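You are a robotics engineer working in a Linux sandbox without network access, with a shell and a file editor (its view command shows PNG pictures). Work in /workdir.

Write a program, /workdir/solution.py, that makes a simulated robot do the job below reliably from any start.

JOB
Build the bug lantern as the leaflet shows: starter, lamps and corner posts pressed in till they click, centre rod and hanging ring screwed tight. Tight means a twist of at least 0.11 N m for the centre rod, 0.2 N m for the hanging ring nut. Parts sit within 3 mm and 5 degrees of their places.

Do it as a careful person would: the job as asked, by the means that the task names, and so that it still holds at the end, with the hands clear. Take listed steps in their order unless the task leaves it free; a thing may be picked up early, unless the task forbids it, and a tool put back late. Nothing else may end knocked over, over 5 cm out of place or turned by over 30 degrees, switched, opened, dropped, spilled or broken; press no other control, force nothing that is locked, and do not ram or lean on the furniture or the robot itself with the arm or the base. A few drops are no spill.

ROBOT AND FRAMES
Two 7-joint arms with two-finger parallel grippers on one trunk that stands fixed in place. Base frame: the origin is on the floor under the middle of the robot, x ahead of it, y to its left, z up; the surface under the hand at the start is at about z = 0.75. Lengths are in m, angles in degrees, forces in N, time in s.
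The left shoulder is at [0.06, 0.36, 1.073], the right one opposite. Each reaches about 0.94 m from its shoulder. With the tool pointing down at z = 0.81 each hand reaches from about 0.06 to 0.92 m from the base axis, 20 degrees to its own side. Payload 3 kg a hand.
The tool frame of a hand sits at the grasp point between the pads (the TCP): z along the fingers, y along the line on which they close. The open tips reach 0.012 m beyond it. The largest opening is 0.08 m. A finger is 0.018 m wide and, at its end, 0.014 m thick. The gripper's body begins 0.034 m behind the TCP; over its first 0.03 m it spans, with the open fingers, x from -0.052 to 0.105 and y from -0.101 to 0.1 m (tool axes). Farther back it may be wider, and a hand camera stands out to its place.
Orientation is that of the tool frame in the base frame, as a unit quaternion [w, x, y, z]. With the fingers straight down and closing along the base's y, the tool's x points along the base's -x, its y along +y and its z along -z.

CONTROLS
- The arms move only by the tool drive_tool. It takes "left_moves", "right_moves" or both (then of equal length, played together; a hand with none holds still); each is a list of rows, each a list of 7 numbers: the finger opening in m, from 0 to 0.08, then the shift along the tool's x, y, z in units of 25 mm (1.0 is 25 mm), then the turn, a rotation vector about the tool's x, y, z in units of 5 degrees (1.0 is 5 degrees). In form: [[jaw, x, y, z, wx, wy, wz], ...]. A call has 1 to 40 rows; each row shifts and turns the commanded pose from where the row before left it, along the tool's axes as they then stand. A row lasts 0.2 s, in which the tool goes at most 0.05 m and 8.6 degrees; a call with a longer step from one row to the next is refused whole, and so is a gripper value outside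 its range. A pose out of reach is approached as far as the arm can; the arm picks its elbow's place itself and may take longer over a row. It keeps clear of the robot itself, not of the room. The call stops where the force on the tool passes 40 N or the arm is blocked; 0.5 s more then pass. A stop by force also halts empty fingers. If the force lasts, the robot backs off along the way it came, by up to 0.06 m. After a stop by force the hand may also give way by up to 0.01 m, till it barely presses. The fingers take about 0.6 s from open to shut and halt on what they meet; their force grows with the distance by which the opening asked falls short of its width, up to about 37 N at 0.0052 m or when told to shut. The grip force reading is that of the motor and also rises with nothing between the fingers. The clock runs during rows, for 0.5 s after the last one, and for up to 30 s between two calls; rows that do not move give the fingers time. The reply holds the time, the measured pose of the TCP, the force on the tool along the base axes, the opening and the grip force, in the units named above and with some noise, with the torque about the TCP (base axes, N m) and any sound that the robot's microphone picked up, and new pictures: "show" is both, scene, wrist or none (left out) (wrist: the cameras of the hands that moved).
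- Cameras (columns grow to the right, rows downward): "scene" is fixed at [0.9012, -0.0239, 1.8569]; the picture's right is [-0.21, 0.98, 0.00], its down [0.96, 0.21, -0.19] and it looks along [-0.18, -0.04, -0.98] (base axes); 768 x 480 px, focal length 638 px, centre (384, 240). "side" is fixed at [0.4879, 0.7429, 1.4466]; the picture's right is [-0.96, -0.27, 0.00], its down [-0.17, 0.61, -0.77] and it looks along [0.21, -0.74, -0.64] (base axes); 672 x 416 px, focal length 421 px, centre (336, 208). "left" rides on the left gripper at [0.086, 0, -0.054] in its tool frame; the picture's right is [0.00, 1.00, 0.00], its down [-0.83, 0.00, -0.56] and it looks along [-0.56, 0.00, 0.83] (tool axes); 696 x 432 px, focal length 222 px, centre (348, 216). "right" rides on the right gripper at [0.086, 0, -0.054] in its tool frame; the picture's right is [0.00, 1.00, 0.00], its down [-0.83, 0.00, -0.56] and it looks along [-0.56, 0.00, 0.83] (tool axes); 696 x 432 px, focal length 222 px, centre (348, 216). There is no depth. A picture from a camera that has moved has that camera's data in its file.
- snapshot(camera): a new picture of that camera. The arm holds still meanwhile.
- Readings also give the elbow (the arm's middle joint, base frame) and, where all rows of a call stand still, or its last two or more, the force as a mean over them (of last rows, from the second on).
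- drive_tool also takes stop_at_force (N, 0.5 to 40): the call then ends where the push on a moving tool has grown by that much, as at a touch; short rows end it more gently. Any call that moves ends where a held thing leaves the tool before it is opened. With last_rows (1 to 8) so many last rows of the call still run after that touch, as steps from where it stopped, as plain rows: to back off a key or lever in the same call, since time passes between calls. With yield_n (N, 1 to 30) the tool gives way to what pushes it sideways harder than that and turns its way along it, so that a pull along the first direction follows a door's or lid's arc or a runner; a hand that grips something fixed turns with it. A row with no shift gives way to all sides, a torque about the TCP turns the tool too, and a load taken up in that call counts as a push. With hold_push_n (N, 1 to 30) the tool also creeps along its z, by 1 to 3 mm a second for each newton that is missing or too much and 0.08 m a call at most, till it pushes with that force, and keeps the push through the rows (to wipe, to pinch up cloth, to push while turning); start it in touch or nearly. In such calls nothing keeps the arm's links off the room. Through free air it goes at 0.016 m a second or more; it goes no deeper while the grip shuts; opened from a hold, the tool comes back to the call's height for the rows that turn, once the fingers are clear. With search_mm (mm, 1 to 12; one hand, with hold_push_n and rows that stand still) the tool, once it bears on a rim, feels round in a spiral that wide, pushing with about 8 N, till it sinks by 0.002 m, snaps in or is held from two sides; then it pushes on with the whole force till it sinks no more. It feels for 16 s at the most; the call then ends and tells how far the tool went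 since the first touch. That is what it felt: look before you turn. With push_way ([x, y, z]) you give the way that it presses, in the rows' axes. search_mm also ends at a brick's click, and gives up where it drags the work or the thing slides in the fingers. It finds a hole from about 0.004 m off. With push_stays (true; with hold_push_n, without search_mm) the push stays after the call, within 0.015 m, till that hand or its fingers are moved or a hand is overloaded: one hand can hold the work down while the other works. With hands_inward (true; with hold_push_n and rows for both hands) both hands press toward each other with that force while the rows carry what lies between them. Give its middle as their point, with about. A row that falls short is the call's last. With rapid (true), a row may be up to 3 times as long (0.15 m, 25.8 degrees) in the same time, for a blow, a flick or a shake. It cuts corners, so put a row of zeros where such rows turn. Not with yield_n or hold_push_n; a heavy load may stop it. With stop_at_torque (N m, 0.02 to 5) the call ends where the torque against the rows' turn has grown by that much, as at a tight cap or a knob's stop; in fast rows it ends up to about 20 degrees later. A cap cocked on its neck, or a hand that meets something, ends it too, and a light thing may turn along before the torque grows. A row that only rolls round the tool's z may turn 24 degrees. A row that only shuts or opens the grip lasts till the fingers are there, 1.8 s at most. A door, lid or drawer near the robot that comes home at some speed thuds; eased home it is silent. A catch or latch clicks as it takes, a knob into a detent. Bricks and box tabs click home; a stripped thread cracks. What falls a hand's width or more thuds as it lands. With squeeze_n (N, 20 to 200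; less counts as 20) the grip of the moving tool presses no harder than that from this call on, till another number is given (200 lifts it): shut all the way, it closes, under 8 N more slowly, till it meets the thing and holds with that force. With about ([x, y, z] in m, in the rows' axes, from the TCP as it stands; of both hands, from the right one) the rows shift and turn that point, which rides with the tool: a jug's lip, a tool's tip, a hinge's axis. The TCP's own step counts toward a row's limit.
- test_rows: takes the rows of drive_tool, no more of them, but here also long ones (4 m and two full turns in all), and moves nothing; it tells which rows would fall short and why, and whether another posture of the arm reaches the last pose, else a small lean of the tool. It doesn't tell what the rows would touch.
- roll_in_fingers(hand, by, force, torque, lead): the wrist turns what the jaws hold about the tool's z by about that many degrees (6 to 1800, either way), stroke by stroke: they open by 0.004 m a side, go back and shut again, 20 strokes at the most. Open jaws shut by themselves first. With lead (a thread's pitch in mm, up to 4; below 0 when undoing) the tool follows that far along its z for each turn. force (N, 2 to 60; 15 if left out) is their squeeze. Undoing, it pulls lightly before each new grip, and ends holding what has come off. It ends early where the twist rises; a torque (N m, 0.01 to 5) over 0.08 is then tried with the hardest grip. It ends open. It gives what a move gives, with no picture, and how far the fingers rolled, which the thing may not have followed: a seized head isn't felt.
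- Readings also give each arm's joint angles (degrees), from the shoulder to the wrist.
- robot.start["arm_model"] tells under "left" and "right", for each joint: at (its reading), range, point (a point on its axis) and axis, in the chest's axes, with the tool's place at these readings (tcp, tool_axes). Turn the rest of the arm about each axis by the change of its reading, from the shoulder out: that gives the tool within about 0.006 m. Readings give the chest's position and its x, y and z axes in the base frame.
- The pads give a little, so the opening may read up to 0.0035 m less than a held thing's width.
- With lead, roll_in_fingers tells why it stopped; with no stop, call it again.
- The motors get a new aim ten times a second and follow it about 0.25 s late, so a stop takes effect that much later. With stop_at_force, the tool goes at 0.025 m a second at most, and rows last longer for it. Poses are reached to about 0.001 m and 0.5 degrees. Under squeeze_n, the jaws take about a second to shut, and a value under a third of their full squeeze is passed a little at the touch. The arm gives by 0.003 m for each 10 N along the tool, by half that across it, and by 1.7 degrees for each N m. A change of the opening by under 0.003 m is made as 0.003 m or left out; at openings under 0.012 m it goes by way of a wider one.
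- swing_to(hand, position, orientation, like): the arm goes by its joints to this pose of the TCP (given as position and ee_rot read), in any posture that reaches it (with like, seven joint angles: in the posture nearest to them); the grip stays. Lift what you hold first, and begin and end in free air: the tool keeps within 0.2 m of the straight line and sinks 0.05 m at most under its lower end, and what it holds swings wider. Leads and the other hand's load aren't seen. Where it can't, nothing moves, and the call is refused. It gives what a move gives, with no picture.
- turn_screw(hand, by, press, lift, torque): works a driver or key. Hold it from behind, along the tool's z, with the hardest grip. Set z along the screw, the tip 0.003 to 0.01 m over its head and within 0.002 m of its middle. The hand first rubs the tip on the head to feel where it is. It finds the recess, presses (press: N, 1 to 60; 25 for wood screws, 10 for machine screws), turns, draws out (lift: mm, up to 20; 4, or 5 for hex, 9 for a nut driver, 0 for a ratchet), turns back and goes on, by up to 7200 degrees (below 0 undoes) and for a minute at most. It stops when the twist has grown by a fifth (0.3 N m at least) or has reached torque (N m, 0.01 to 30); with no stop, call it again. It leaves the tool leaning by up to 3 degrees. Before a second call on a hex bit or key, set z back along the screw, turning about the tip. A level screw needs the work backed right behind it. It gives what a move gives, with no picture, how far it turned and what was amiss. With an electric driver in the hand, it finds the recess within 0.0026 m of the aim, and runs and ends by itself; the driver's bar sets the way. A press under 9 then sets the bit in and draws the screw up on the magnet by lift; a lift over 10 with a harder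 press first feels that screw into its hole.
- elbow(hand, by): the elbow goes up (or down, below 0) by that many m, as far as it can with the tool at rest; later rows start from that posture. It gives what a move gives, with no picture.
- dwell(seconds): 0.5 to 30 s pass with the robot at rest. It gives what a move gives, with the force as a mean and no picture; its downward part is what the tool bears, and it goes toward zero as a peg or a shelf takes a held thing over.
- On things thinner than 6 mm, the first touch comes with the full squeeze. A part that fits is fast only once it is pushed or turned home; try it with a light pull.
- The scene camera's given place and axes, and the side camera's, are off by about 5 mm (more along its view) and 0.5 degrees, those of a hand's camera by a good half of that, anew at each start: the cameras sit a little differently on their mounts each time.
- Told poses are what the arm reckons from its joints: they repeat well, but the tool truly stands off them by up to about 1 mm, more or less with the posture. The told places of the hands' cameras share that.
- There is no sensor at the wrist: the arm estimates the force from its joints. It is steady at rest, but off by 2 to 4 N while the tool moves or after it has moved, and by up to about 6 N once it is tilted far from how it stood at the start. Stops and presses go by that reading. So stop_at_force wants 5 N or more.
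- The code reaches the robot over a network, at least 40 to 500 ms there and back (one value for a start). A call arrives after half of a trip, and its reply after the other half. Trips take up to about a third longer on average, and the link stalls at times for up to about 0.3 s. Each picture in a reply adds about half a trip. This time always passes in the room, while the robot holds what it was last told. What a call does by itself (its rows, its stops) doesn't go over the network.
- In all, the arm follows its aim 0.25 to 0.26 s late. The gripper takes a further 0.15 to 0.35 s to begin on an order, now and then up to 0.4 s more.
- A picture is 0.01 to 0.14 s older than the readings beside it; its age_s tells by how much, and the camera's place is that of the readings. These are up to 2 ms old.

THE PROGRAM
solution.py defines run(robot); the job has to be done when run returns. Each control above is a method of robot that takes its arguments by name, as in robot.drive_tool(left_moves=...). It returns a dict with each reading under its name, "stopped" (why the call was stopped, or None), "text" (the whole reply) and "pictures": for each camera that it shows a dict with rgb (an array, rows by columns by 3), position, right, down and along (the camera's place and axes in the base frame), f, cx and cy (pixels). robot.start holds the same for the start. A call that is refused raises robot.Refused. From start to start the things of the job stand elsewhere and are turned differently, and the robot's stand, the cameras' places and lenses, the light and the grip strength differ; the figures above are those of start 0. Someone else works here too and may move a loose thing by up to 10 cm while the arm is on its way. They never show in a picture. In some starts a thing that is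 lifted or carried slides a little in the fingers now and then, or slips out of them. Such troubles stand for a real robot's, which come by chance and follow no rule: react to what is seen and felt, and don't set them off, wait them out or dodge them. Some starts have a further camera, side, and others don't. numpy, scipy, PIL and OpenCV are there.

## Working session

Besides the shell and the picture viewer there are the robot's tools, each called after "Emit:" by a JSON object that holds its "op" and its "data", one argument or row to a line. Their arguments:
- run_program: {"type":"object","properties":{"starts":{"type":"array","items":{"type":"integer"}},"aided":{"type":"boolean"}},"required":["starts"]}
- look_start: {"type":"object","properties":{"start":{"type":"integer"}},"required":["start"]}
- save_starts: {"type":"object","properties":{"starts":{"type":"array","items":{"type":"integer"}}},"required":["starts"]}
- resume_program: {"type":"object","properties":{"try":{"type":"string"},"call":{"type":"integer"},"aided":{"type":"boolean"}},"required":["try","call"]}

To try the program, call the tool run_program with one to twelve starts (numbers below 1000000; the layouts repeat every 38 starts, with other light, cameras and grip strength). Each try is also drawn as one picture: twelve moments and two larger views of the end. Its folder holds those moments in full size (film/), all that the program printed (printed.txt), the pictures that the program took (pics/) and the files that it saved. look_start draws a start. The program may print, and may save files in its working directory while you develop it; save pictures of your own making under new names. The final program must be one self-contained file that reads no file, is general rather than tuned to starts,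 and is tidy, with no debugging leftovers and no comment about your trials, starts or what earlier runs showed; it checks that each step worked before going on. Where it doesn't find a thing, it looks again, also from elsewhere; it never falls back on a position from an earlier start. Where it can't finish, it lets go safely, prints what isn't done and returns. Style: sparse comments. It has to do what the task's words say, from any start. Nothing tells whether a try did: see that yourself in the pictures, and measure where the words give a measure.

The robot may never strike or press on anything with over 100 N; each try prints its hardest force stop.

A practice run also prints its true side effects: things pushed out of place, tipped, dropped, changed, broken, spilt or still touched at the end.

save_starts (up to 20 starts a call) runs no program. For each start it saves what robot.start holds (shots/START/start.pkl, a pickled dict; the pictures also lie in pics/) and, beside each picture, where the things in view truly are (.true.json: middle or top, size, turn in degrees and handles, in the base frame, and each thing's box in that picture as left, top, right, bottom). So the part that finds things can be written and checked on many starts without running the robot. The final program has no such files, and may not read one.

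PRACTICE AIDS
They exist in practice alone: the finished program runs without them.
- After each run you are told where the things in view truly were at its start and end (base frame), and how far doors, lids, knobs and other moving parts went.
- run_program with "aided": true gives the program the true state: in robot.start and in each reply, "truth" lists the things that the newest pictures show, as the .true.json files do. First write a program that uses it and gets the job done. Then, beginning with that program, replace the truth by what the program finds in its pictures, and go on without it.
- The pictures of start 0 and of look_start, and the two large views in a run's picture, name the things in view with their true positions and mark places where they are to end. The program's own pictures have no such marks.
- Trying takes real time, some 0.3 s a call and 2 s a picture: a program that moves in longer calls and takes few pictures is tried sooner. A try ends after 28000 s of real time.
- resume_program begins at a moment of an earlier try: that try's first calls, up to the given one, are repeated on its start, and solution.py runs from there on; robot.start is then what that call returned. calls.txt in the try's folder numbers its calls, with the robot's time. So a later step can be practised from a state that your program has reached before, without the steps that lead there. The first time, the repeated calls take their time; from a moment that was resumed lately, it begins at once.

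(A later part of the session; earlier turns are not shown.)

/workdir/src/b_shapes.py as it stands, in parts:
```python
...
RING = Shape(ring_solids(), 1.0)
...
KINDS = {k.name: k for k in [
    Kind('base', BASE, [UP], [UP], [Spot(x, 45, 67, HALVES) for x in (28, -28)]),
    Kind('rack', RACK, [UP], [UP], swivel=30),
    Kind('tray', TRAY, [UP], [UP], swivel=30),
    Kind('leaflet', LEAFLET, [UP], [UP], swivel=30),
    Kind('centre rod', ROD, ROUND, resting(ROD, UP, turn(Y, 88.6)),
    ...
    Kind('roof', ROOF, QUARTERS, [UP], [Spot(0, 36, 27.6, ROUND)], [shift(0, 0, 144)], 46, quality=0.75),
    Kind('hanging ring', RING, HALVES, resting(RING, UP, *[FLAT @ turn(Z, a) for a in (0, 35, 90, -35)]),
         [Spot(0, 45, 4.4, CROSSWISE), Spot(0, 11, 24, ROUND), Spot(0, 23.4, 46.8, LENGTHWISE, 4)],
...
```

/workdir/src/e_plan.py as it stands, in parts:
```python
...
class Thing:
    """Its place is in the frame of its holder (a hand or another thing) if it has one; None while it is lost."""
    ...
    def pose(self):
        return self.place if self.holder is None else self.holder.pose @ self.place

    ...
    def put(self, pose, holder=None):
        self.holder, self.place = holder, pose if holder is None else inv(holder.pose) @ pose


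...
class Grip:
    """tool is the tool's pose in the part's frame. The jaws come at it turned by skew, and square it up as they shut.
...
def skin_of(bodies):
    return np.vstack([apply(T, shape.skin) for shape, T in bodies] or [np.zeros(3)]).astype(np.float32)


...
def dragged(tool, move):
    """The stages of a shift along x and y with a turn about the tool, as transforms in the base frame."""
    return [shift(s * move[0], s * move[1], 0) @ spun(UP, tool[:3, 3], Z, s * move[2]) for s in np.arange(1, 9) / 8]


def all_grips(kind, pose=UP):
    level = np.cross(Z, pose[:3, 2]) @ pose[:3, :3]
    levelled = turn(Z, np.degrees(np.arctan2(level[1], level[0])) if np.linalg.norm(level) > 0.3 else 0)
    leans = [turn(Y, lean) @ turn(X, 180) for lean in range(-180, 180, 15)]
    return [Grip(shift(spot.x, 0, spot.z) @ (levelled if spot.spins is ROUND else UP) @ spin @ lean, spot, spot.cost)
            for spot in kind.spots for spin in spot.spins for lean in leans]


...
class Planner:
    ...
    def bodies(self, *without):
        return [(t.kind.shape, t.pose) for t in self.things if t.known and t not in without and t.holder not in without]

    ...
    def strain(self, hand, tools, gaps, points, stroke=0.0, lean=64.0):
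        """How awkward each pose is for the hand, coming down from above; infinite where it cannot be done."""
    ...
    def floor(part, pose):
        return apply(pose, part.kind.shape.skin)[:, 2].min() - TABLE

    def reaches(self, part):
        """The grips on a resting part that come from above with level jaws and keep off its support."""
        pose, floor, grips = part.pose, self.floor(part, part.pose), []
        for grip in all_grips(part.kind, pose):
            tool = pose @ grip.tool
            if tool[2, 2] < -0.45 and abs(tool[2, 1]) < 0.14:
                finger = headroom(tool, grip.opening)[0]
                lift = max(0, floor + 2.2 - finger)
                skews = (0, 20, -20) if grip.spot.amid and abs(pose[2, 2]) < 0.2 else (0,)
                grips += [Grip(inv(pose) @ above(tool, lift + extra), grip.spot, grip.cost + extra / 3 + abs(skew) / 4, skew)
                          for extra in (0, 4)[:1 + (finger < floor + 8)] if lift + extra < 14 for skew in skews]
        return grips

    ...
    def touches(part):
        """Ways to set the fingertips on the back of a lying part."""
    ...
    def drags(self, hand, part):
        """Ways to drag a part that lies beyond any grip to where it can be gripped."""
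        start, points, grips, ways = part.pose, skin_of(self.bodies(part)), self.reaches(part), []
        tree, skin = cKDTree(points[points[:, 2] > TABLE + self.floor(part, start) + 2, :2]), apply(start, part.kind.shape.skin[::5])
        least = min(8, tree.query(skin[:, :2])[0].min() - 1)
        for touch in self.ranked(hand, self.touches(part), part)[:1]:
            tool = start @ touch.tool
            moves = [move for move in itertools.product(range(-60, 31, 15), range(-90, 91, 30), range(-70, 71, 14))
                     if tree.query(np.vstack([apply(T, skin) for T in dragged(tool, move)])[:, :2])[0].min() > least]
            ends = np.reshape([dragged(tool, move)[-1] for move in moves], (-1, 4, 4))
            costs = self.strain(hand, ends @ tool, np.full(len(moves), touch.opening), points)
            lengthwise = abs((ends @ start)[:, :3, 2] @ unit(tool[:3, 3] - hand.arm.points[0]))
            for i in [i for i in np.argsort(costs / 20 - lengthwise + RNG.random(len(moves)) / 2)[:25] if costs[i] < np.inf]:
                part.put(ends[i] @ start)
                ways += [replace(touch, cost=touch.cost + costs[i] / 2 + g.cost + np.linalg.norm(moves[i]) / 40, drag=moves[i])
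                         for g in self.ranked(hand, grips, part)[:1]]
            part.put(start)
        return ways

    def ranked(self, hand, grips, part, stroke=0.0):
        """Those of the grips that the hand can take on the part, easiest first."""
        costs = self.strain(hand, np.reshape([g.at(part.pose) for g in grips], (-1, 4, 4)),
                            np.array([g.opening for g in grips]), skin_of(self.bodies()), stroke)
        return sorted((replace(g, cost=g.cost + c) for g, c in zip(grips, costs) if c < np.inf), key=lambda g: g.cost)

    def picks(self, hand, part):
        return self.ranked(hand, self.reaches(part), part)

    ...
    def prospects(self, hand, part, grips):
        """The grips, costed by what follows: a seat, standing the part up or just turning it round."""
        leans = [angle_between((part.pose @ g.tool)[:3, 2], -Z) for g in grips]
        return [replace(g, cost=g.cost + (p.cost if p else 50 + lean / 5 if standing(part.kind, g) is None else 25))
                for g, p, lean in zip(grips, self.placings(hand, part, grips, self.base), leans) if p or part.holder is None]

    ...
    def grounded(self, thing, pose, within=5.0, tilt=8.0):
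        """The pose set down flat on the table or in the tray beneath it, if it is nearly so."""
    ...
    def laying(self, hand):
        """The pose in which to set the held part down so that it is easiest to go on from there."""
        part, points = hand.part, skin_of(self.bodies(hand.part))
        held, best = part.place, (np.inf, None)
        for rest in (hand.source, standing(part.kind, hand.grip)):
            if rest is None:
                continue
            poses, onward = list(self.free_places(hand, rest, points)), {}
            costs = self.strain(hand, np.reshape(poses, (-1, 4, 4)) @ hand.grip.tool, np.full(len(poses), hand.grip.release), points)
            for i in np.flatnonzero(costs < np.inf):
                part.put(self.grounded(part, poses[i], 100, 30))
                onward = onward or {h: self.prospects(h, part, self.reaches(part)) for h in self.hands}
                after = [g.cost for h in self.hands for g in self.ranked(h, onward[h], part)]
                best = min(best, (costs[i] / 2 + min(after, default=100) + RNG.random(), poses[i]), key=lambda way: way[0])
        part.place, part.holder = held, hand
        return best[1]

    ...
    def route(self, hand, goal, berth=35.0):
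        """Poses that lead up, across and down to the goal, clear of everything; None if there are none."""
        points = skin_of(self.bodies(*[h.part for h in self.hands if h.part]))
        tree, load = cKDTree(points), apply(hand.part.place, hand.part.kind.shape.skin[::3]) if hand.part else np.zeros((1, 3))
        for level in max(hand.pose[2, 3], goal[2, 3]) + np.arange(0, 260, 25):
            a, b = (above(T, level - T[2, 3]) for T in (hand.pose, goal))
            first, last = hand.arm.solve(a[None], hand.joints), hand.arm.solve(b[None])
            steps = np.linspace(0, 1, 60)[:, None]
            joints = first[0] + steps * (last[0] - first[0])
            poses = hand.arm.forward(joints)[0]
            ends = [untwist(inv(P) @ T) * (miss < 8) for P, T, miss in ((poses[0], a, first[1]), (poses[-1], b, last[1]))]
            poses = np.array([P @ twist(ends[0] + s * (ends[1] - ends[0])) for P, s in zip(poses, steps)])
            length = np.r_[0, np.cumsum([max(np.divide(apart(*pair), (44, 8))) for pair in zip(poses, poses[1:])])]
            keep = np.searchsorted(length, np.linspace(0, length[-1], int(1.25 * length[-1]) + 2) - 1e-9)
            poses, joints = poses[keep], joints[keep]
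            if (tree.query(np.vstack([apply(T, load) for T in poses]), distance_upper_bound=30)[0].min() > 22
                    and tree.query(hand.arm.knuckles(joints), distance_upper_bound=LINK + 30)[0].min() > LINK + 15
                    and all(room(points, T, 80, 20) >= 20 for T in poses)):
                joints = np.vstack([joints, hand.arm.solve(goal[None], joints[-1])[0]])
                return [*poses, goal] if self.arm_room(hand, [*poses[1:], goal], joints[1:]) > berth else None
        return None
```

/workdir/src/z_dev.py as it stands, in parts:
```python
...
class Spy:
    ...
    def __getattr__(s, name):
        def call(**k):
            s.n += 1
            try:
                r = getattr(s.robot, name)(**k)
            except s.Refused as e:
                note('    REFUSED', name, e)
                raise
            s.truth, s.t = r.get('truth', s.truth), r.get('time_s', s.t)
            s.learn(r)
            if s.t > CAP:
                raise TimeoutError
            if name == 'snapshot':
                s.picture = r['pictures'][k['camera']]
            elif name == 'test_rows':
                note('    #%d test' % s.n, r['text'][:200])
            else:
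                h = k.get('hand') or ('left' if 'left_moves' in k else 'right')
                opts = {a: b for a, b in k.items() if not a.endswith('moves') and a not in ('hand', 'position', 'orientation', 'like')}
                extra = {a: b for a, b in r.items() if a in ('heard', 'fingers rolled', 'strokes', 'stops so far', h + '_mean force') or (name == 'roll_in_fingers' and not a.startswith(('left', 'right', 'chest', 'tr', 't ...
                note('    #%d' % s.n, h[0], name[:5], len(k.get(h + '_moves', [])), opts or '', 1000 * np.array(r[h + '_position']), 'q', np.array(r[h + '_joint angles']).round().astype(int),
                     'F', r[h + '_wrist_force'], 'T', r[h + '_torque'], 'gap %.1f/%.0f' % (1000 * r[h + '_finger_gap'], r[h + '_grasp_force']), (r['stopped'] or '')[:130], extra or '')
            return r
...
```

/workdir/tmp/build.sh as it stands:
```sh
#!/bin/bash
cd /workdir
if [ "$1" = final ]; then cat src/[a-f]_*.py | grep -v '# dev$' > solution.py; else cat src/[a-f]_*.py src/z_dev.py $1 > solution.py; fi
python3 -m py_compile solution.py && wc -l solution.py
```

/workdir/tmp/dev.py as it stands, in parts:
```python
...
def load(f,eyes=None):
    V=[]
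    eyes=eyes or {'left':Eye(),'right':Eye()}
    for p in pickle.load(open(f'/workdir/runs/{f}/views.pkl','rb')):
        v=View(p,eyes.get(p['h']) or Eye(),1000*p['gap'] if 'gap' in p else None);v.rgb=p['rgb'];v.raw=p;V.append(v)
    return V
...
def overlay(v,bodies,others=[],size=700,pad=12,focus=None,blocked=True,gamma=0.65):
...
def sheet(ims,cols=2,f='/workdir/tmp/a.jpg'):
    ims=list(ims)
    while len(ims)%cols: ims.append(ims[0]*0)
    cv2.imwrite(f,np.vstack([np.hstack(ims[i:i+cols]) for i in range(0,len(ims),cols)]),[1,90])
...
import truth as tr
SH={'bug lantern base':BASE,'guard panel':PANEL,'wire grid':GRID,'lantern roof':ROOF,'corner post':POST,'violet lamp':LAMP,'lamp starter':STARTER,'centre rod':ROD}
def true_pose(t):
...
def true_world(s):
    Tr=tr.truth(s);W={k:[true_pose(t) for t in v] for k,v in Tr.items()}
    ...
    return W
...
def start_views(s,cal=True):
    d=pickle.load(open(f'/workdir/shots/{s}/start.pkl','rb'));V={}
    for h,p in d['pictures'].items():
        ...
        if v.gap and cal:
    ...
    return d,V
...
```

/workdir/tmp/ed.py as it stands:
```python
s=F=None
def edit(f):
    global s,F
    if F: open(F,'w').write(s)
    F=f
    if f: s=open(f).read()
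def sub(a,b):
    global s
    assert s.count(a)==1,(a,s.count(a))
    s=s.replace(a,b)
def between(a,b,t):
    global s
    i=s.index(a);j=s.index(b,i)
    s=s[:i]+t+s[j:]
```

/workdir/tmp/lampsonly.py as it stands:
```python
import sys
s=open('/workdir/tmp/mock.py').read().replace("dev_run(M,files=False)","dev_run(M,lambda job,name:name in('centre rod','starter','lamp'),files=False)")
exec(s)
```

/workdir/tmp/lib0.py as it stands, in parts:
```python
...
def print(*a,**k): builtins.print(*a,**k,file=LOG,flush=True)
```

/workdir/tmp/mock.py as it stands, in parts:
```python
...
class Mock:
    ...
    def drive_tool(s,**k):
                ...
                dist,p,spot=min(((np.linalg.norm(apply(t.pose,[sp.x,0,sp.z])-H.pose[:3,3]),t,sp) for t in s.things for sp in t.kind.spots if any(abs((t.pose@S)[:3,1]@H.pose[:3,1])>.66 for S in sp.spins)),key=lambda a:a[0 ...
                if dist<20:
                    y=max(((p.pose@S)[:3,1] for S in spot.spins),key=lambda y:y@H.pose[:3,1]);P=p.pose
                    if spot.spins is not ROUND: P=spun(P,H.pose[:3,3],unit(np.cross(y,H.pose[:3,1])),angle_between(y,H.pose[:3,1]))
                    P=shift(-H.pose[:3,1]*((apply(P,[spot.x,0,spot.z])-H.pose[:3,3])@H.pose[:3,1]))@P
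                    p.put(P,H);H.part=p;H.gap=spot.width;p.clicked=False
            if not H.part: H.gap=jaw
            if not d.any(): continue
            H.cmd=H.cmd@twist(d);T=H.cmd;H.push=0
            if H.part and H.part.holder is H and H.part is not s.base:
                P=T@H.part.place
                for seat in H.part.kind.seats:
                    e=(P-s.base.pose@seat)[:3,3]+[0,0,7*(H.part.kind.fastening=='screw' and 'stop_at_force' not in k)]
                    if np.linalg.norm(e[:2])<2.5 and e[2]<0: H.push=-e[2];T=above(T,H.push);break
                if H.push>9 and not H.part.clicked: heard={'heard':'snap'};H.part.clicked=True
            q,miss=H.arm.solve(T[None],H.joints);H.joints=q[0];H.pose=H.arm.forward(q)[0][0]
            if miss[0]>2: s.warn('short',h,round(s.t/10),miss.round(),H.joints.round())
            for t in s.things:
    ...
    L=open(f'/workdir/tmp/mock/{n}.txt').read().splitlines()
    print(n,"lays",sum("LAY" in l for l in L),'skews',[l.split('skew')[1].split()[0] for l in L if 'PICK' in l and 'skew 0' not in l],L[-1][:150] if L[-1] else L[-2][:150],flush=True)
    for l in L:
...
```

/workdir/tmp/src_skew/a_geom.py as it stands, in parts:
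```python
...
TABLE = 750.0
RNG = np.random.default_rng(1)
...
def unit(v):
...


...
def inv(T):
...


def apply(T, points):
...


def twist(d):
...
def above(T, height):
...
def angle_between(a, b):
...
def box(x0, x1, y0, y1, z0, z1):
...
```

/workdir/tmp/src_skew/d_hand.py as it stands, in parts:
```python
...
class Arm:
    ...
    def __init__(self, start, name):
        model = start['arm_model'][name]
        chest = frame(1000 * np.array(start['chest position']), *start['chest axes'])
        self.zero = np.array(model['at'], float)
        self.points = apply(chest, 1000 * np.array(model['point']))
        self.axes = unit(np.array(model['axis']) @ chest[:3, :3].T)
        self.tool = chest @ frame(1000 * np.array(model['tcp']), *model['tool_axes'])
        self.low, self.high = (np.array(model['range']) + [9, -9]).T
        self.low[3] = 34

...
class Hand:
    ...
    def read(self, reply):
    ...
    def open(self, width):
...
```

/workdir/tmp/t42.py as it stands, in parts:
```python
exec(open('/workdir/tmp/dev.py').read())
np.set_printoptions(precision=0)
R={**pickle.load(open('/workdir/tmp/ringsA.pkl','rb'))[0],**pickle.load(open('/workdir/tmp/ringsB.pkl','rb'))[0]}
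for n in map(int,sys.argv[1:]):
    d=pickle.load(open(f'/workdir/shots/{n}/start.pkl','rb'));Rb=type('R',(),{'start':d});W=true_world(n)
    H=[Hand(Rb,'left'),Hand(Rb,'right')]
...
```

```bash
cd /workdir/src; python3 - <<'E'
exec(open('/workdir/tmp/ed.py').read())
edit('e_plan.py')
sub("for lean in range(-180, 180, 15)]","for lean in (*range(-180, 180, 15), -127, -53, 53, 127)]")
edit(None)
E
cd ../tmp; OMP_NUM_THREADS=1 python3 t42.py 13 4 2 5 > o1.txt 2>&1 & OMP_NUM_THREADS=1 python3 t42.py 28 29 24 32 > o2.txt 2>&1; wait; cat o1.txt o2.txt
python3 - <<'E'
exec(open('/workdir/tmp/ed.py').read())
edit('/workdir/tmp/mock.py')
sub("            H.cmd=H.cmd@twist(d);T=H.cmd;H.push=0\n","""            if k.get('hold_push_n') and not H.part:
                p=min(s.things,key=lambda t:np.linalg.norm(apply(t.pose,t.kind.shape.middle)-H.pose[:3,3]));p.put(H.cmd@twist(d)@inv(H.cmd)@p.pose)
            H.cmd=H.cmd@twist(d);T=H.cmd;H.push=0
            if k.get('stop_at_force')==6 and not H.part and abs(H.gap-20)<.1 and T[2,3]<782: H.push=782-T[2,3]+2.1;T=above(T,H.push-2.1)
""")
sub("if 'PICK' in l and 'skew 0' not in l]","if 'PICK' in l and 'skew 0' not in l],'drags',sum('DRAGGED' in l for l in L)")
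edit(None)
E
```

```text
13 both r 844 off 98 touch 9 (58, array([-23.,  -1.,  60.])) 25 ((-30, -30, -56), 63) 10.2s
13 both r 853 off 107 touch 9 (58, array([-23.,  -1.,  60.])) 4 ((15, 0, -28), 70) 10.5s
4 both r 896 off 74 touch 1 (82, array([-23.,  -9.,  60.])) 16 ((-45, -60, -70), 90) 9.8s
2 both r 877 off 58 touch 6 (61, array([-23.,   1.,  60.])) 25 ((-15, -30, -14), 66) 10.9s
5 both r 865 off 112 touch 1 (79, array([-23., -10.,  60.])) 0 None 9.3s
5 alone r 865 off 112 touch 9 (58, array([-23.,  -1.,  60.])) 22 ((0, -60, -28), 65) 8.5s
28 both r 869 off 82 touch 6 (59, array([-23.,   1.,  60.])) 0 None 9.6s
28 alone r 869 off 82 touch 6 (59, array([-23.,   1.,  60.])) 1 ((15, -90, 42), 80) 8.1s
29 both r 886 off 93 touch 7 (60, array([-23.,  -1.,  60.])) 22 ((-45, -60, -42), 66) 10.5s
24 both r 866 off 80 touch 6 (61, array([-23.,  -1.,  60.])) 25 ((-30, -60, -70), 67) 10.1s
32 both r 856 off 76 touch 3 (62, array([-23.,  -3.,  60.])) 20 ((-15, 0, -28), 67) 8.7s
```

```bash
cd /workdir/tmp; cat > t43.py <<'E'
exec(open('/workdir/tmp/dev.py').read())
np.set_printoptions(precision=0)
R={**pickle.load(open('/workdir/tmp/ringsA.pkl','rb'))[0],**pickle.load(open('/workdir/tmp/ringsB.pkl','rb'))[0]}
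for n,k in ((28,0),):
    d=pickle.load(open(f'/workdir/shots/{n}/start.pkl','rb'));Rb=type('R',(),{'start':d});W=true_world(n)
    H=[Hand(Rb,'left'),Hand(Rb,'right')];hand=H[1];print(hand.arm.points[0],W['tray'][0][:3,3],d['arm_model']['right']['range'])
    th=[Thing(KINDS['base'],W['bug lantern base'][0]),Thing(KINDS['rack'],W['rack'][0]),Thing(KINDS['tray'],W['tray'][0]),Thing(KINDS['leaflet']),Thing(KINDS['roof'],W['lantern roof'][0]),Thing(KINDS['hanging ring'],R[n])]
    self=P=Planner(H,th);part=Thing(KINDS['lamp']);part.put(P.grounded(part,W['violet lamp'][k],100));P.things=th+[part]
    start, points, grips, ways = part.pose, skin_of(self.bodies(part)), self.reaches(part), []
    tree, skin = cKDTree(points[points[:, 2] > TABLE + self.floor(part, start) + 2, :2]), apply(start, part.kind.shape.skin[::3])
    least = min(8, tree.query(skin[:, :2])[0].min() - 1)
    for touch in self.ranked(hand, self.touches(part), part)[:3]:
            tool = start @ touch.tool;print(touch.cost,angle_between(tool[:3,2],-Z))
            moves = [move for move in itertools.product(range(-30, 31, 15), range(-90, 91, 45), range(-70, 71, 14))
                     if tree.query(np.vstack([apply(T, skin) for T in dragged(tool, move)])[:, :2])[0].min() > least]
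            ends = np.reshape([dragged(tool, move)[-1] for move in moves], (-1, 4, 4))
            costs = self.strain(hand, ends @ tool, np.full(len(moves), touch.opening), points)
            print(least,len(moves),(costs<np.inf).sum(),[moves[i] for i in np.flatnonzero(costs<np.inf) if abs(moves[i][2])>20])
    ok=[]
    for i in range(len(moves)):
                part.put(ends[i] @ start)
                if self.ranked(hand, grips, part): ok.append(moves[i])
    print(ok)
E
OMP_NUM_THREADS=1 python3 t43.py
```

```text
[  60. -360. 1073.] [ 758. -292.  750.] [[-164.0, 164.0], [-99.0, 99.0], [-164.0, 164.0], [6.0, 174.0], [-164.0, 164.0], [-33.0, 179.0], [-209.0, 119.0]]
58.812741513697304 45.00000000000004
8 115 43 [(0, 0, 28), (0, 45, 28), (0, 90, 28), (15, -90, -28), (15, -90, 42), (15, -45, -28), (15, 0, -28), (15, 0, 28), (15, 45, 28)]
62.74727648355411 30.000000000000068
8 119 18 [(0, -45, 28), (0, 0, 28), (0, 45, 28)]
67.49375427382972 45.00000000000004
8 115 47 [(0, -90, 28), (0, 0, 28), (0, 45, 28), (0, 90, 28), (15, -90, -28), (15, -90, 42), (15, -45, -28), (15, 0, -28), (15, 0, 28), (15, 45, 28), (15, 90, 28)]
[(0, -90, 28), (0, -45, 28), (0, -45, 42), (15, -90, 42), (15, -90, 56), (15, -90, 70), (15, -45, 42), (15, -45, 56), (15, -45, 70), (15, 0, 56), (15, 0, 70), (15, 45, 56), (15, 45, 70), (15, 90, 70), (30, -90, -42), (30, -90, 56), (30, -90, 70), (30, -45, -42), (30, -45, 56), (30, -45, 70), (30, 0, -56), (30, 0, -42), (30, 0, 70), (30, 45, -56), (30, 45, -42), (30, 45, 70), (30, 90, -56)]
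```

```bash
cd /workdir/src; python3 - <<'E'
exec(open('/workdir/tmp/ed.py').read())
edit('e_plan.py')
sub("    def reaches(self, part):","    def reaches(self, part, skews=(18, -18, 30, -30)):")
between("                skews = (0, 20, -20)","        return grips",'''                turns = (0, *skews) if grip.spot.amid and abs(pose[2, 2]) < 0.2 else (0,)
                grips += [Grip(inv(pose) @ above(tool, lift + extra), grip.spot, grip.cost + extra / 3 + (skew / 9) ** 2, skew)
                          for extra in (0, 4)[:1 + (finger < floor + 8)] if lift + extra < 14 for skew in turns]
''')
sub("self.prospects(h, part, self.reaches(part))","self.prospects(h, part, self.reaches(part, ()))")
edit(None)
E
cd ../tmp; export OMP_NUM_THREADS=1; ONLY='rod starter lamp' timeout 570 python3 mock.py 28 13 4 29 5 > o1.txt 2>&1 & ONLY='rod starter lamp' timeout 570 python3 mock.py 7 15 22 2 34 > o2.txt 2>&1; wait; cat o1.txt o2.txt
```

```text
28 lays 2 skews ['18'] drags 1    85   502   85 FINISHED ['wire grid', 'wire grid', 'corner post', 'corner post', 'corner post', 'corner post', 'guard panel', 'guard panel', 'guard 
         6   120    7 WARN short right 12 [6.] [  1.  60.   1.  30.  -1.  90. -28.]
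        62   417   63 WARN hand hits right tray -1.5
13 lays 2 skews [] drags 2   107   524  191 FINISHED ['wire grid', 'wire grid', 'corner post', 'corner post', 'corner post', 'corner post', 'guard panel', 'guard panel', 'guard 
         7   119   92 WARN short right 12 [6.] [  2.  60.   0.  30.  -0.  89. -29.]
4 lays 2 skews [] drags 1    81   497  270 FINISHED ['wire grid', 'wire grid', 'corner post', 'corner post', 'corner post', 'corner post', 'guard panel', 'guard panel', 'guard 
29 lays 3 skews [] drags 1   111   543  380 FINISHED ['wire grid', 'wire grid', 'corner post', 'corner post', 'corner post', 'corner post', 'guard panel', 'guard panel', 'guard 
         2    25  271 WARN short left 3 [3.] [ 15.  59.   2.  30.  -2.  91. -69.]
5 lays 1 skews ['-18'] drags 0    54   445  433 FINISHED ['wire grid', 'wire grid', 'corner post', 'corner post', 'corner post', 'corner post', 'guard panel', 'guard panel', 'guard 
7 lays 3 skews ['18'] drags 1   106   506  106 FINISHED ['wire grid', 'wire grid', 'corner post', 'corner post', 'corner post', 'corner post', 'guard panel', 'guard panel', 'guard 
15 lays 2 skews [] drags 1    93   482  199 FINISHED ['wire grid', 'wire grid', 'corner post', 'corner post', 'corner post', 'corner post', 'guard panel', 'guard panel', 'guard 
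22 lays 2 skews ['-18'] drags 0    42   475  241 FINISHED ['wire grid', 'wire grid', 'corner post', 'corner post', 'corner post', 'corner post', 'guard panel', 'guard panel', 'guard 
         6   122  205 WARN short right 13 [4.] [  2.  60.   2.  30.  -2.  90. -27.]
2 lays 4 skews [] drags 1   147   537  387 FINISHED ['wire grid', 'wire grid', 'corner post', 'corner post', 'corner post', 'corner post', 'guard panel', 'guard panel', 'guard 
```

```bash
cd /workdir/tmp; awk '$2>=108 && $2<=130' mock/28.txt | cut -c1-210; grep -n -B14 -A6 'hand hits' mock/28.txt | cut -c1-200
```

```text
    4   109    5     #42 r drive 24  [695.2 -10.8 940. ] q [   3   45   35   80  -27   64 -138] F [0, 0, 0.0] T [0, 0, 0] gap 80.0/0  
    4   109    5   view 14 right
    4   114    6     #44 r drive 20  [695.2 -10.8 870. ] q [ 15  46  19  82 -16  55 -53] F [0, 0, 0.0] T [0, 0, 0] gap 80.0/0  
    4   114    6   view 15 right
    4   114    6   refit base 1.00 [704.  -6. 750.] z[  0   0 100] yaw -180.0 ERR [0. 0. 0.] tilt 0.0/0.0 yaw -180.0/-180.0
    4   114    6 mount left [0.0, 0.0, 0.0, 0.0, 0.0, 0.0]
    4   114    6 mount right [0.0, 0.0, 0.0, 0.0, 0.0, 0.0]
    4   120    6     #46 r drive 21  [ 500. -503. 1040.] q [-16 -12  -2 137  -1  55 -18] F [0, 0, 0.0] T [0, 0, 0] gap 80.0/0  
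    6   120    7 PICK centre rod right spot(0,134,w5) at [  0.   0. 134.] along [  -0.    0. -100.] x [-87. -50.   0.] skew 0 drag None cost 5.6 lean 0 [  2.  61.   0.  49.  -0.  70. -28.]
    6   120    7 WARN short right 12 [6.] [  1.  60.   1.  30.  -1.  90. -28.]
    6   124    7     #47 r drive 19  [ 853. -337.  943.] q [  1  59   1  46   0  76 -28] F [0, 0, 0.0] T [0, 0, 0] gap 80.0/0  
    6   124    7   view 16 right
    6   124    7   refit tray 1.00 [ 758. -292.  750.] z[  0   0 100] yaw 0.0 ERR [0. 0. 0.] tilt 0.0/0.0 yaw 0.0/0.0
    6   124    7   showing centre rod 1.00 ERR [0. 0. 0.] tilt 0.0/0.0 yaw 0.0/0.0
    6   124    7     #49 test 
    6   126    7     #50 r drive 1  [ 853. -337.  943.] q [  1  59   1  46   0  76 -28] F [0, 0, 0.0] T [0, 0, 0] gap 17.0/0  
    6   127    7     #51 r drive 1  [ 853. -337.  933.] q [  1  59   1  47   0  74 -28] F [0, 0, 0.0] T [0, 0, 0] gap 17.0/0  
    6   129    7     #52 r drive 2 {'stop_at_force': 8} [ 853. -337.  888.] q [  1  61   1  49   0  70 -28] F [0, 0, 0.0] T [0, 0, 0] gap 17.0/0  
315-   50   400   51     #215 r drive 1  [738.  -6. 871.] q [ 37  54 -15  66  14  61  21] F [0, 0, np.float64(0.0)] T [0, 0, 0] gap 33.0/0  
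316-   50   401   51     #216 r drive 4  [738.  -6. 916.] q [ 37  51 -16  65  13  65  22] F [0, 0, 0.0] T [0, 0, 0] gap 33.0/0  
317-   50   401   51   view 37 right
318-   50   401   51   view 38 left
319-   50   401   51   showing lamp 1.00 ERR [0. 0. 0.] tilt 0.0/0.0 yaw 0.0/0.0
320-   50   401   51 DONE lamp
321-   61   401   62 PICK lamp right spot(0,61,w8) at [-23.4   0.9  60.2] along [ 71. -71.   2.] x [-71. -71.  -2.] skew 0 drag (0, -60, 28) cost 77.3 lean 45 [  11.   76.  -11.   59.   -5.    2. -159
322-   61   411   63     #219 r drive 38  [ 924.5 -281.5  836.1] q [   5   67   -3   64  -31    5 -142] F [0, 0, 0.0] T [0, 0, 0] gap 80.0/0  
323-   61   411   63   view 39 right
324-   61   411   63   refit lamp 1.00 [ 922.3 -342.4  759.8] z[  5 100  -3] yaw -93.0 ERR [0. 0. 0.] tilt 92.0/92.0 yaw -93.0/-93.0
325-   61   413   63     #221 r drive 1  [ 924.5 -281.5  836.1] q [   5   67   -3   64  -31    5 -142] F [0, 0, 0.0] T [0, 0, 0] gap 20.0/0  
326-   61   414   63     #222 r drive 1  [ 924.6 -281.5  801.1] q [   5   72   -4   60  -31    4 -142] F [0, 0, 0.0] T [0, 0, 0] gap 20.0/0  
327-   61   416   63     #223 r drive 1 {'stop_at_force': 6} [ 924.6 -281.5  782. ] q [   5   75   -4   57  -30    4 -142] F [0, 0, 0.0] T [0, 0, 0] gap 20.0/0 stopped: force 
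328-   61   417   63     #224 r drive 1 {'stop_at_force': 6} [ 924.6 -281.5  782. ] q [   5   75   -4   57  -30    4 -142] F [0, 0, 0.0] T [0, 0, 0] gap 20.0/0 stopped: force 
329:   62   417   63 WARN hand hits right tray -1.5
330-   62   421   63     #225 r drive 16 {'hold_push_n': 8, 'push_way': [-0.7071016140806633, -1.3063025639459963e-05, 0.7071119481340122]} [ 924.6 -341.5  782. ] q [ -25   85   45   56  -37   13 -203
331-   62   422   63     #226 r drive 2  [ 897.4 -354.1  852. ] q [ -33   71   43   75  -39   10 -196] F [0, 0, 0.0] T [0, 0, 0] gap 20.0/0  
332-   62   422   63 DRAGGED (0, -60, 28) ERR [-0.  0.  0.] tilt 92.0/92.0 yaw -65.0/-65.0
333-   62   431   63     #227 r drive 40  [ 779.3 -449.9  990. ] q [-8 36  1 78 -1 66 -7] F [0, 0, 0.0] T [0, 0, 0] gap 80.0/0  
334-   62   431   63   view 40 right
335-   62   434   63     #229 r drive 8  [ 784.4 -333.6  990. ] q [ 0 36  3 78 -2 66  3] F [0, 0, 0.0] T [0, 0, 0] gap 80.0/0  
```

```bash
cd /workdir/src; python3 - <<'E'
exec(open('/workdir/tmp/ed.py').read())
edit('e_plan.py')
sub("* (miss < 8)","* (miss < 2)")
between("            ends = np.reshape([dragged","            part.put(start)",'''            stages = np.reshape([dragged(tool, move)[1::2] for move in moves], (-1, 4, 4))
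            costs = self.strain(hand, stages @ tool, np.full(len(stages), touch.opening), points).reshape(-1, 4).max(1)
            ends = stages[3::4] @ start
            lengthwise = abs(ends[:, :3, 2] @ unit(tool[:3, 3] - hand.arm.points[0]))
            for i in [i for i in np.argsort(costs / 20 - lengthwise + RNG.random(len(moves)) / 2)[:25] if costs[i] < np.inf]:
                part.put(ends[i])
                ways += [replace(touch, cost=touch.cost + costs[i] / 2 + g.cost + np.linalg.norm(moves[i]) / 40, drag=moves[i])
                         for g in self.ranked(hand, grips, part)[:1]]
''')
edit(None)
E
cd ../tmp; export OMP_NUM_THREADS=1; timeout 570 python3 mock.py 28 0 4 > o1.txt 2>&1 & timeout 570 python3 mock.py 13 33 21 > o2.txt 2>&1; wait; cat o1.txt o2.txt; grep -h 'drag (' mock/{28,0,4,13,33,21}.txt | cut -c1-220
```

```text
28 lays 4 skews ['30'] drags 1   169  1051  169 FINISHED []
0 lays 4 skews [] drags 0   185   983  351 FINISHED []
4 lays 2 skews [] drags 1   133  1001  483 FINISHED []
13 lays 4 skews [] drags 2   194  1079  192 FINISHED []
33 lays 2 skews [] drags 0   109   778  300 FINISHED ['hanging ring']
       108   759  298 SETBACK: there is no way to take the hanging ring
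       108   761  299 SETBACK: there is no way to take the hanging ring
       108   763  299 SETBACK: there is no way to take the hanging ring
       108   765  299 SETBACK: there is no way to take the hanging ring
       109   767  299 SETBACK: there is no way to take the hanging ring
       109   767  299 GAVE UP there is no way to take the hanging ring
21 lays 5 skews ['-18'] drags 1   226  1055  522 FINISHED []
   60   401   61 PICK lamp right spot(0,61,w8) at [-23.4   0.9  60.2] along [ 71. -71.   2.] x [-71. -71.  -2.] skew 0 drag (0, 30, 28) cost 82.4 lean 45 [  11.   76.  -11.   59.   -5.    2. -159.]
   57   399  408 PICK lamp right spot(0,61,w8) at [-23.4  -8.9  60.2] along [71. 71.  2.] x [-71.  71.  -2.] skew 0 drag (-60, -60, -70) cost 88.2 lean 45 [ -20.   88.   35.   41.  -26.   15. -200.]
   42   345   42 PICK lamp right spot(0,61,w8) at [-23.4  -0.9  60.2] along [71. 71.  2.] x [-71.  71.  -2.] skew 0 drag (-15, -30, -42) cost 62.3 lean 45 [   1.   70.  -12.   70.   -5.   -4. -159.]
   75   429   76 PICK lamp right spot(0,61,w8) at [-23.4  -0.9  60.2] along [71. 71.  2.] x [-71.  71.  -2.] skew 0 drag (15, 0, -28) cost 69.8 lean 45 [  17.   73.  -22.   66.  -11.    2. -138.]
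   63   402  362 PICK lamp right spot(0,61,w8) at [-23.4   0.9  60.2] along [ 71. -71.   2.] x [-71. -71.  -2.] skew 0 drag (15, 0, -28) cost 65.3 lean 45 [  24.   69.  -17.   74.   -7.   -5. -151.]
```

```bash
cd /workdir/tmp; cat > t44.py <<'E'
exec(open('/workdir/tmp/dev.py').read())
np.set_printoptions(precision=1)
R={**pickle.load(open('/workdir/tmp/ringsA.pkl','rb'))[0],**pickle.load(open('/workdir/tmp/ringsB.pkl','rb'))[0]}
for n in map(int,sys.argv[1:]):
    d=pickle.load(open(f'/workdir/shots/{n}/start.pkl','rb'));Rb=type('R',(),{'start':d});W=true_world(n)
    H=[Hand(Rb,'left'),Hand(Rb,'right')];hand=H[1]
    th=[Thing(KINDS['base'],W['bug lantern base'][0]),Thing(KINDS['rack'],W['rack'][0]),Thing(KINDS['tray'],W['tray'][0]),Thing(KINDS['leaflet']),Thing(KINDS['hanging ring'])]
    P=Planner(H,th);part=th[-1];part.put(P.grounded(part,R[n],100,30))
    T=part.pose;loc=inv(th[2].pose)@T;G=P.picks(hand,part)
    print(n,'r %.0f'%np.linalg.norm((T[:3,3]-hand.arm.points[0])[:2]),loc[:3,3],'axis',loc[:3,2],'x',loc[:3,0],'gap %.1f'%cKDTree([p for p in skin_of(P.bodies(part)) if p[2]>756]).query(skin_of([(RING,T)]))[0].min(),len(P.reaches(part)),len(G),sorted({(g.spot.z,round(g.cost)) for g in G},key=lambda a:a[1])[:3])
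E
OMP_NUM_THREADS=1 python3 t44.py $(seq 0 37)
```

```text
0 r 816 [165.6 -57.1  11.9] axis [-1.  -0.1  0. ] x [ 0.1 -0.6 -0.8] gap 0.9 80 5 [(11, 2), (11, 3), (11, 5)]
1 r 736 [-59.  269.3  11.9] axis [-0.1 -1.  -0. ] x [-0.6  0.  -0.8] gap 0.8 80 0 []
2 r 570 [-75.6 -51.9   4. ] axis [-0.  0.  1.] x [ 0.6 -0.8  0. ] gap 37.9 286 128 [(45, 1), (45, 2), (11, 3)]
3 r 700 [ 43.6 -34.1  15.9] axis [-0.2 -1.   0. ] x [ 0.6 -0.1 -0.8] gap 12.2 80 24 [(11, 2), (11, 3), (11, 4)]
4 r 819 [104.4  73.8   4. ] axis [ 0. -0.  1.] x [ 0.9  0.5 -0. ] gap 7.5 286 23 [(11, 3), (11, 4), (11, 5)]
5 r 585 [-88.7 -67.6  16.1] axis [-0.1  1.   0. ] x [-0.  0. -1.] gap 19.4 88 46 [(11, 3), (11, 4), (11, 5)]
6 r 700 [ 38.4 -51.2   4. ] axis [0. 0. 1.] x [ 0.4  0.9 -0. ] gap 27.4 286 110 [(45, 1), (45, 2), (11, 3)]
7 r 586 [-64.9 -93.3  15.9] axis [-0.5  0.9  0. ] x [ 0.5  0.3 -0.8] gap 32.5 80 49 [(11, 2), (11, 3), (11, 4)]
8 r 534 [-114.1  -62.3   16.1] axis [-0. -1.  0.] x [ 0. -0. -1.] gap 0.6 88 36 [(11, 2), (11, 3), (11, 4)]
9 r 631 [-21.  -80.8  15.9] axis [0.8 0.5 0. ] x [ 0.3 -0.5 -0.8] gap 19.3 80 50 [(11, 2), (11, 3), (11, 4)]
10 r 540 [-100.4  -94.1   15.9] axis [0.1 1.  0. ] x [-0.6  0.  -0.8] gap 13.8 80 24 [(23.4, 6), (23.4, 7), (23.4, 8)]
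11 r 569 [-82.8 -77.4   4. ] axis [0. 0. 1.] x [-0.3 -0.9  0. ] gap 30.6 286 133 [(45, 1), (45, 2), (11, 3)]
12 r 627 [-36.2 -52.6   4. ] axis [-0.  0.  1.] x [-0.7 -0.7 -0. ] gap 54.3 286 130 [(45, 1), (45, 2), (11, 3)]
13 r 591 [-108.2  -87.1   15.9] axis [-0.2  1.   0. ] x [ 0.6  0.1 -0.8] gap 1.0 80 28 [(11, 4), (11, 5), (11, 6)]
14 r 580 [-79.  -79.7   4. ] axis [-0.  0.  1.] x [-0.9  0.5 -0. ] gap 34.5 286 132 [(45, 1), (45, 2), (11, 3)]
15 r 658 [  5.8 -74.8  15.9] axis [-0.8  0.6  0. ] x [ 0.4  0.4 -0.8] gap 19.5 80 28 [(11, 2), (11, 3), (11, 4)]
16 r 697 [ 40.2 -81.1  16.1] axis [-0.9  0.5  0. ] x [-0.  0. -1.] gap 1.9 88 13 [(23.4, 8), (23.4, 9), (23.4, 10)]
17 r 627 [-36.4 -50.9   4. ] axis [-0. -0.  1.] x [-0.9  0.4 -0. ] gap 55.5 286 130 [(45, 1), (45, 2), (11, 3)]
18 r 557 [-92.5 -69.7  15.9] axis [-0.1  1.   0. ] x [ 0.6  0.1 -0.8] gap 17.3 80 22 [(23.4, 6), (23.4, 7), (23.4, 8)]
19 r 582 [-60.1 -73.4   4. ] axis [0. 0. 1.] x [ 0.1  1.  -0. ] gap 53.3 286 131 [(45, 1), (45, 2), (11, 3)]
20 r 772 [104.1  36.5   4. ] axis [-0.  0.  1.] x [-0.1 -1.   0. ] gap 7.6 286 30 [(45, 1), (45, 2), (11, 3)]
21 r 787 [ 136.2 -101.4   12.1] axis [ 0.1  1.  -0. ] x [-0. -0. -1.] gap 0.6 88 17 [(11, 5), (11, 6), (23.4, 8)]
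22 r 634 [-60.8 -75.4  15.9] axis [0.1 1.  0. ] x [ 0.6 -0.1 -0.8] gap 53.0 80 50 [(11, 2), (11, 3), (11, 4)]
23 r 632 [-22.1 -99.7  16.1] axis [0.2 1.  0. ] x [ 0.  0. -1.] gap 23.7 88 46 [(11, 2), (11, 3), (11, 4)]
24 r 644 [ -9.9 -59.    4. ] axis [-0.  0.  1.] x [-0.2  1.  -0. ] gap 30.1 286 122 [(45, 1), (45, 2), (11, 3)]
25 r 556 [-96.1 -60.2  16.1] axis [-0.4 -0.9  0. ] x [ 0. -0. -1.] gap 3.8 88 6 [(23.4, 10), (23.4, 11), (23.4, 12)]
26 r 559 [-85.4 -60.4  15.9] axis [-1. -0. -0.] x [ 0.  -0.6 -0.8] gap 0.9 80 43 [(11, 2), (11, 3), (11, 4)]
27 r 562 [ -88.7 -100.9   16.1] axis [0.2 1.  0. ] x [-0.  0. -1.] gap 25.3 88 46 [(11, 3), (11, 4), (11, 5)]
28 r 727 [ 29.  -63.7  16.1] axis [1.  0.2 0. ] x [ 0. -0. -1.] gap 11.6 88 1 [(11, 11)]
29 r 707 [  3.1 -55.1   4. ] axis [0. 0. 1.] x [-0.6 -0.8  0. ] gap 26.6 286 115 [(45, 1), (45, 2), (11, 3)]
30 r 761 [ -6.5 264.2  11.9] axis [ 0.2 -1.  -0. ] x [-0.6 -0.1 -0.8] gap 1.6 80 0 []
31 r 769 [109.9 -12.5   4. ] axis [-0.  0.  1.] x [-0.7 -0.7  0. ] gap 2.3 286 39 [(45, 1), (45, 2), (45, 3)]
32 r 796 [141.3  15.   11.9] axis [ 0.1  1.  -0. ] x [-0.6  0.  -0.8] gap 4.3 80 14 [(23.4, 5), (23.4, 6), (23.4, 7)]
33 r 776 [119.6 -78.1  11.9] axis [ 1.   0.2 -0. ] x [-0.1  0.6 -0.8] gap 2.5 80 1 [(23.4, 16)]
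34 r 581 [-69.9 -95.   15.9] axis [-0.6  0.8 -0. ] x [ 0.5  0.3 -0.8] gap 23.8 80 50 [(11, 2), (11, 3), (11, 4)]
35 r 639 [-14.9 -62.4   4. ] axis [ 0. -0.  1.] x [-1.   0.2  0. ] gap 31.3 286 124 [(45, 1), (45, 2), (11, 3)]
36 r 819 [155.3  64.8  12.1] axis [-0.3 -1.   0. ] x [ 0. -0. -1.] gap 6.7 88 9 [(23.4, 6), (23.4, 7), (23.4, 8)]
37 r 754 [90.6 11.9 15.9] axis [0.9 0.5 0. ] x [-0.3  0.5 -0.8] gap 2.1 80 30 [(11, 4), (11, 6), (11, 7)]
```

```bash
cd /workdir/tmp; cat > t45.py <<'E'
exec(open('/workdir/tmp/dev.py').read())
R={**pickle.load(open('/workdir/tmp/ringsA.pkl','rb'))[0],**pickle.load(open('/workdir/tmp/ringsB.pkl','rb'))[0]}
ims=[]
for n in (33,28,25,1,30):
    d,V=start_views(n,False);W=true_world(n)
    for k in ('scene','right'):
        f=apply(R[n],box(-40,40,-40,40,-20,60)) if n not in(1,30) else apply(W['tray'][0],box(-130,200,-200,170,0,0))
        im=overlay(V[k],[(RING,R[n])],size=360,focus=f,blocked=False,pad=4);cv2.putText(im,f'{n} {k}',(5,20),0,.6,(255,255,255));ims.append(im)
sheet(ims,4)
E
OMP_NUM_THREADS=1 python3 t45.py
```

```text
(no output)
```

View /workdir/tmp/a.jpg

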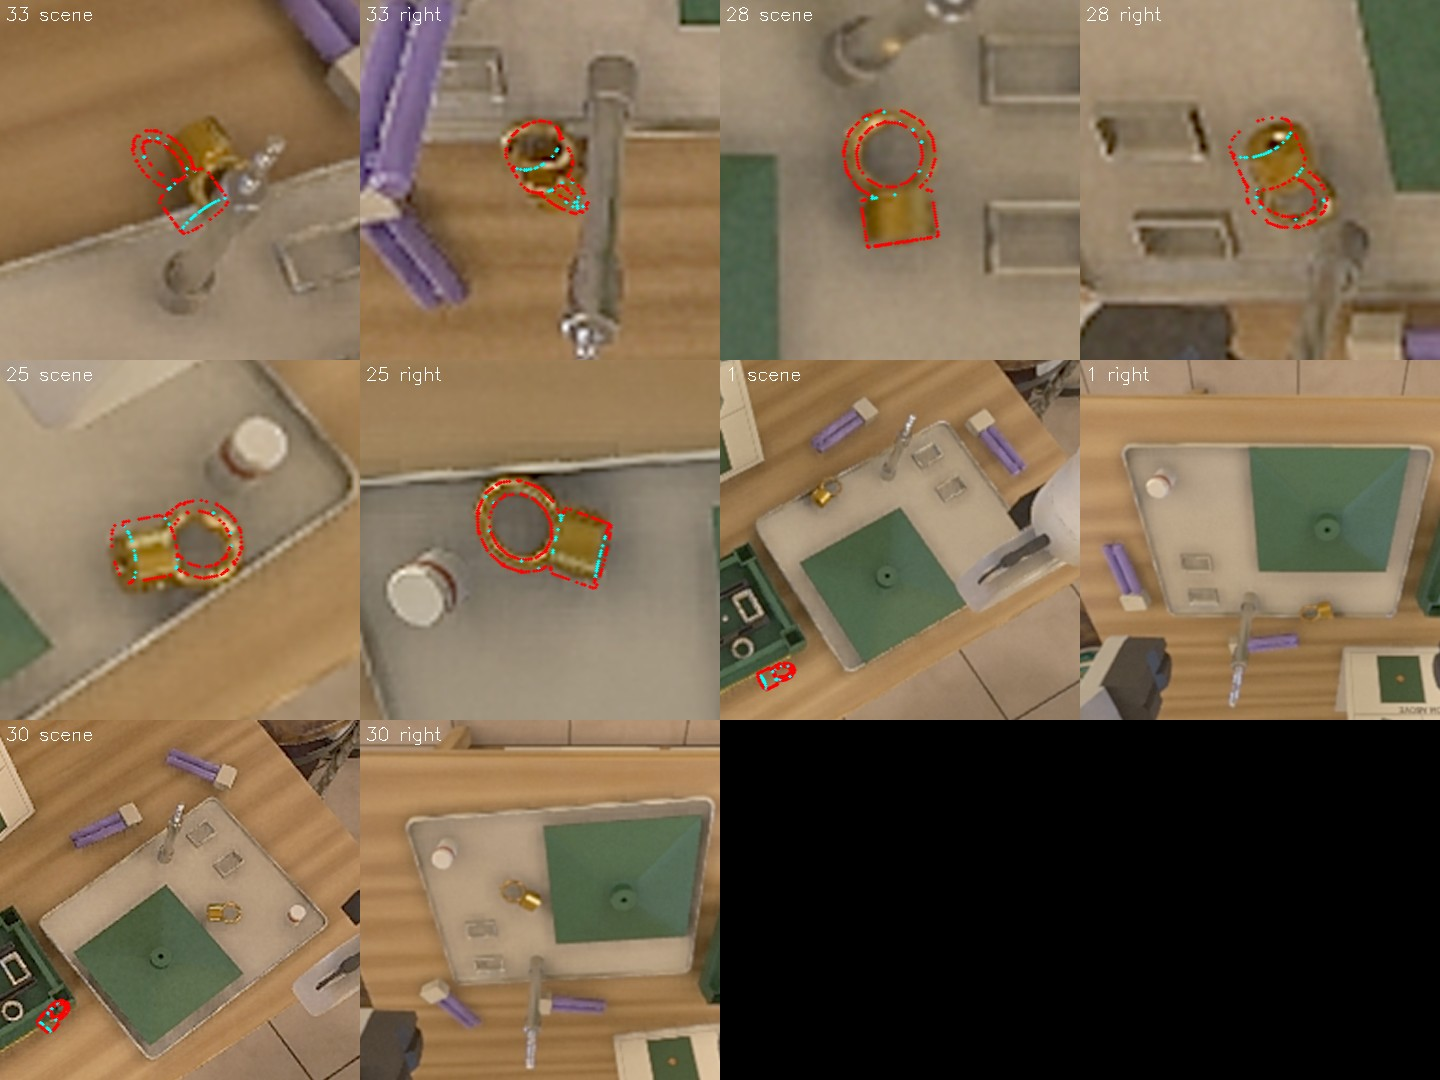

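```bash
cd /workdir; tmp/build.sh; rm -rf tmp/src_011; cp -r src tmp/src_011; pgrep -af python | head; free -m; df -h . | tail -1
```

```text
1942 solution.py
               total        used        free      shared  buff/cache   available
Mem:            3987         343        3443          13         433        3643
Swap:              0           0           0
/dev/vda        252G  2.8G   79G   4% /
```

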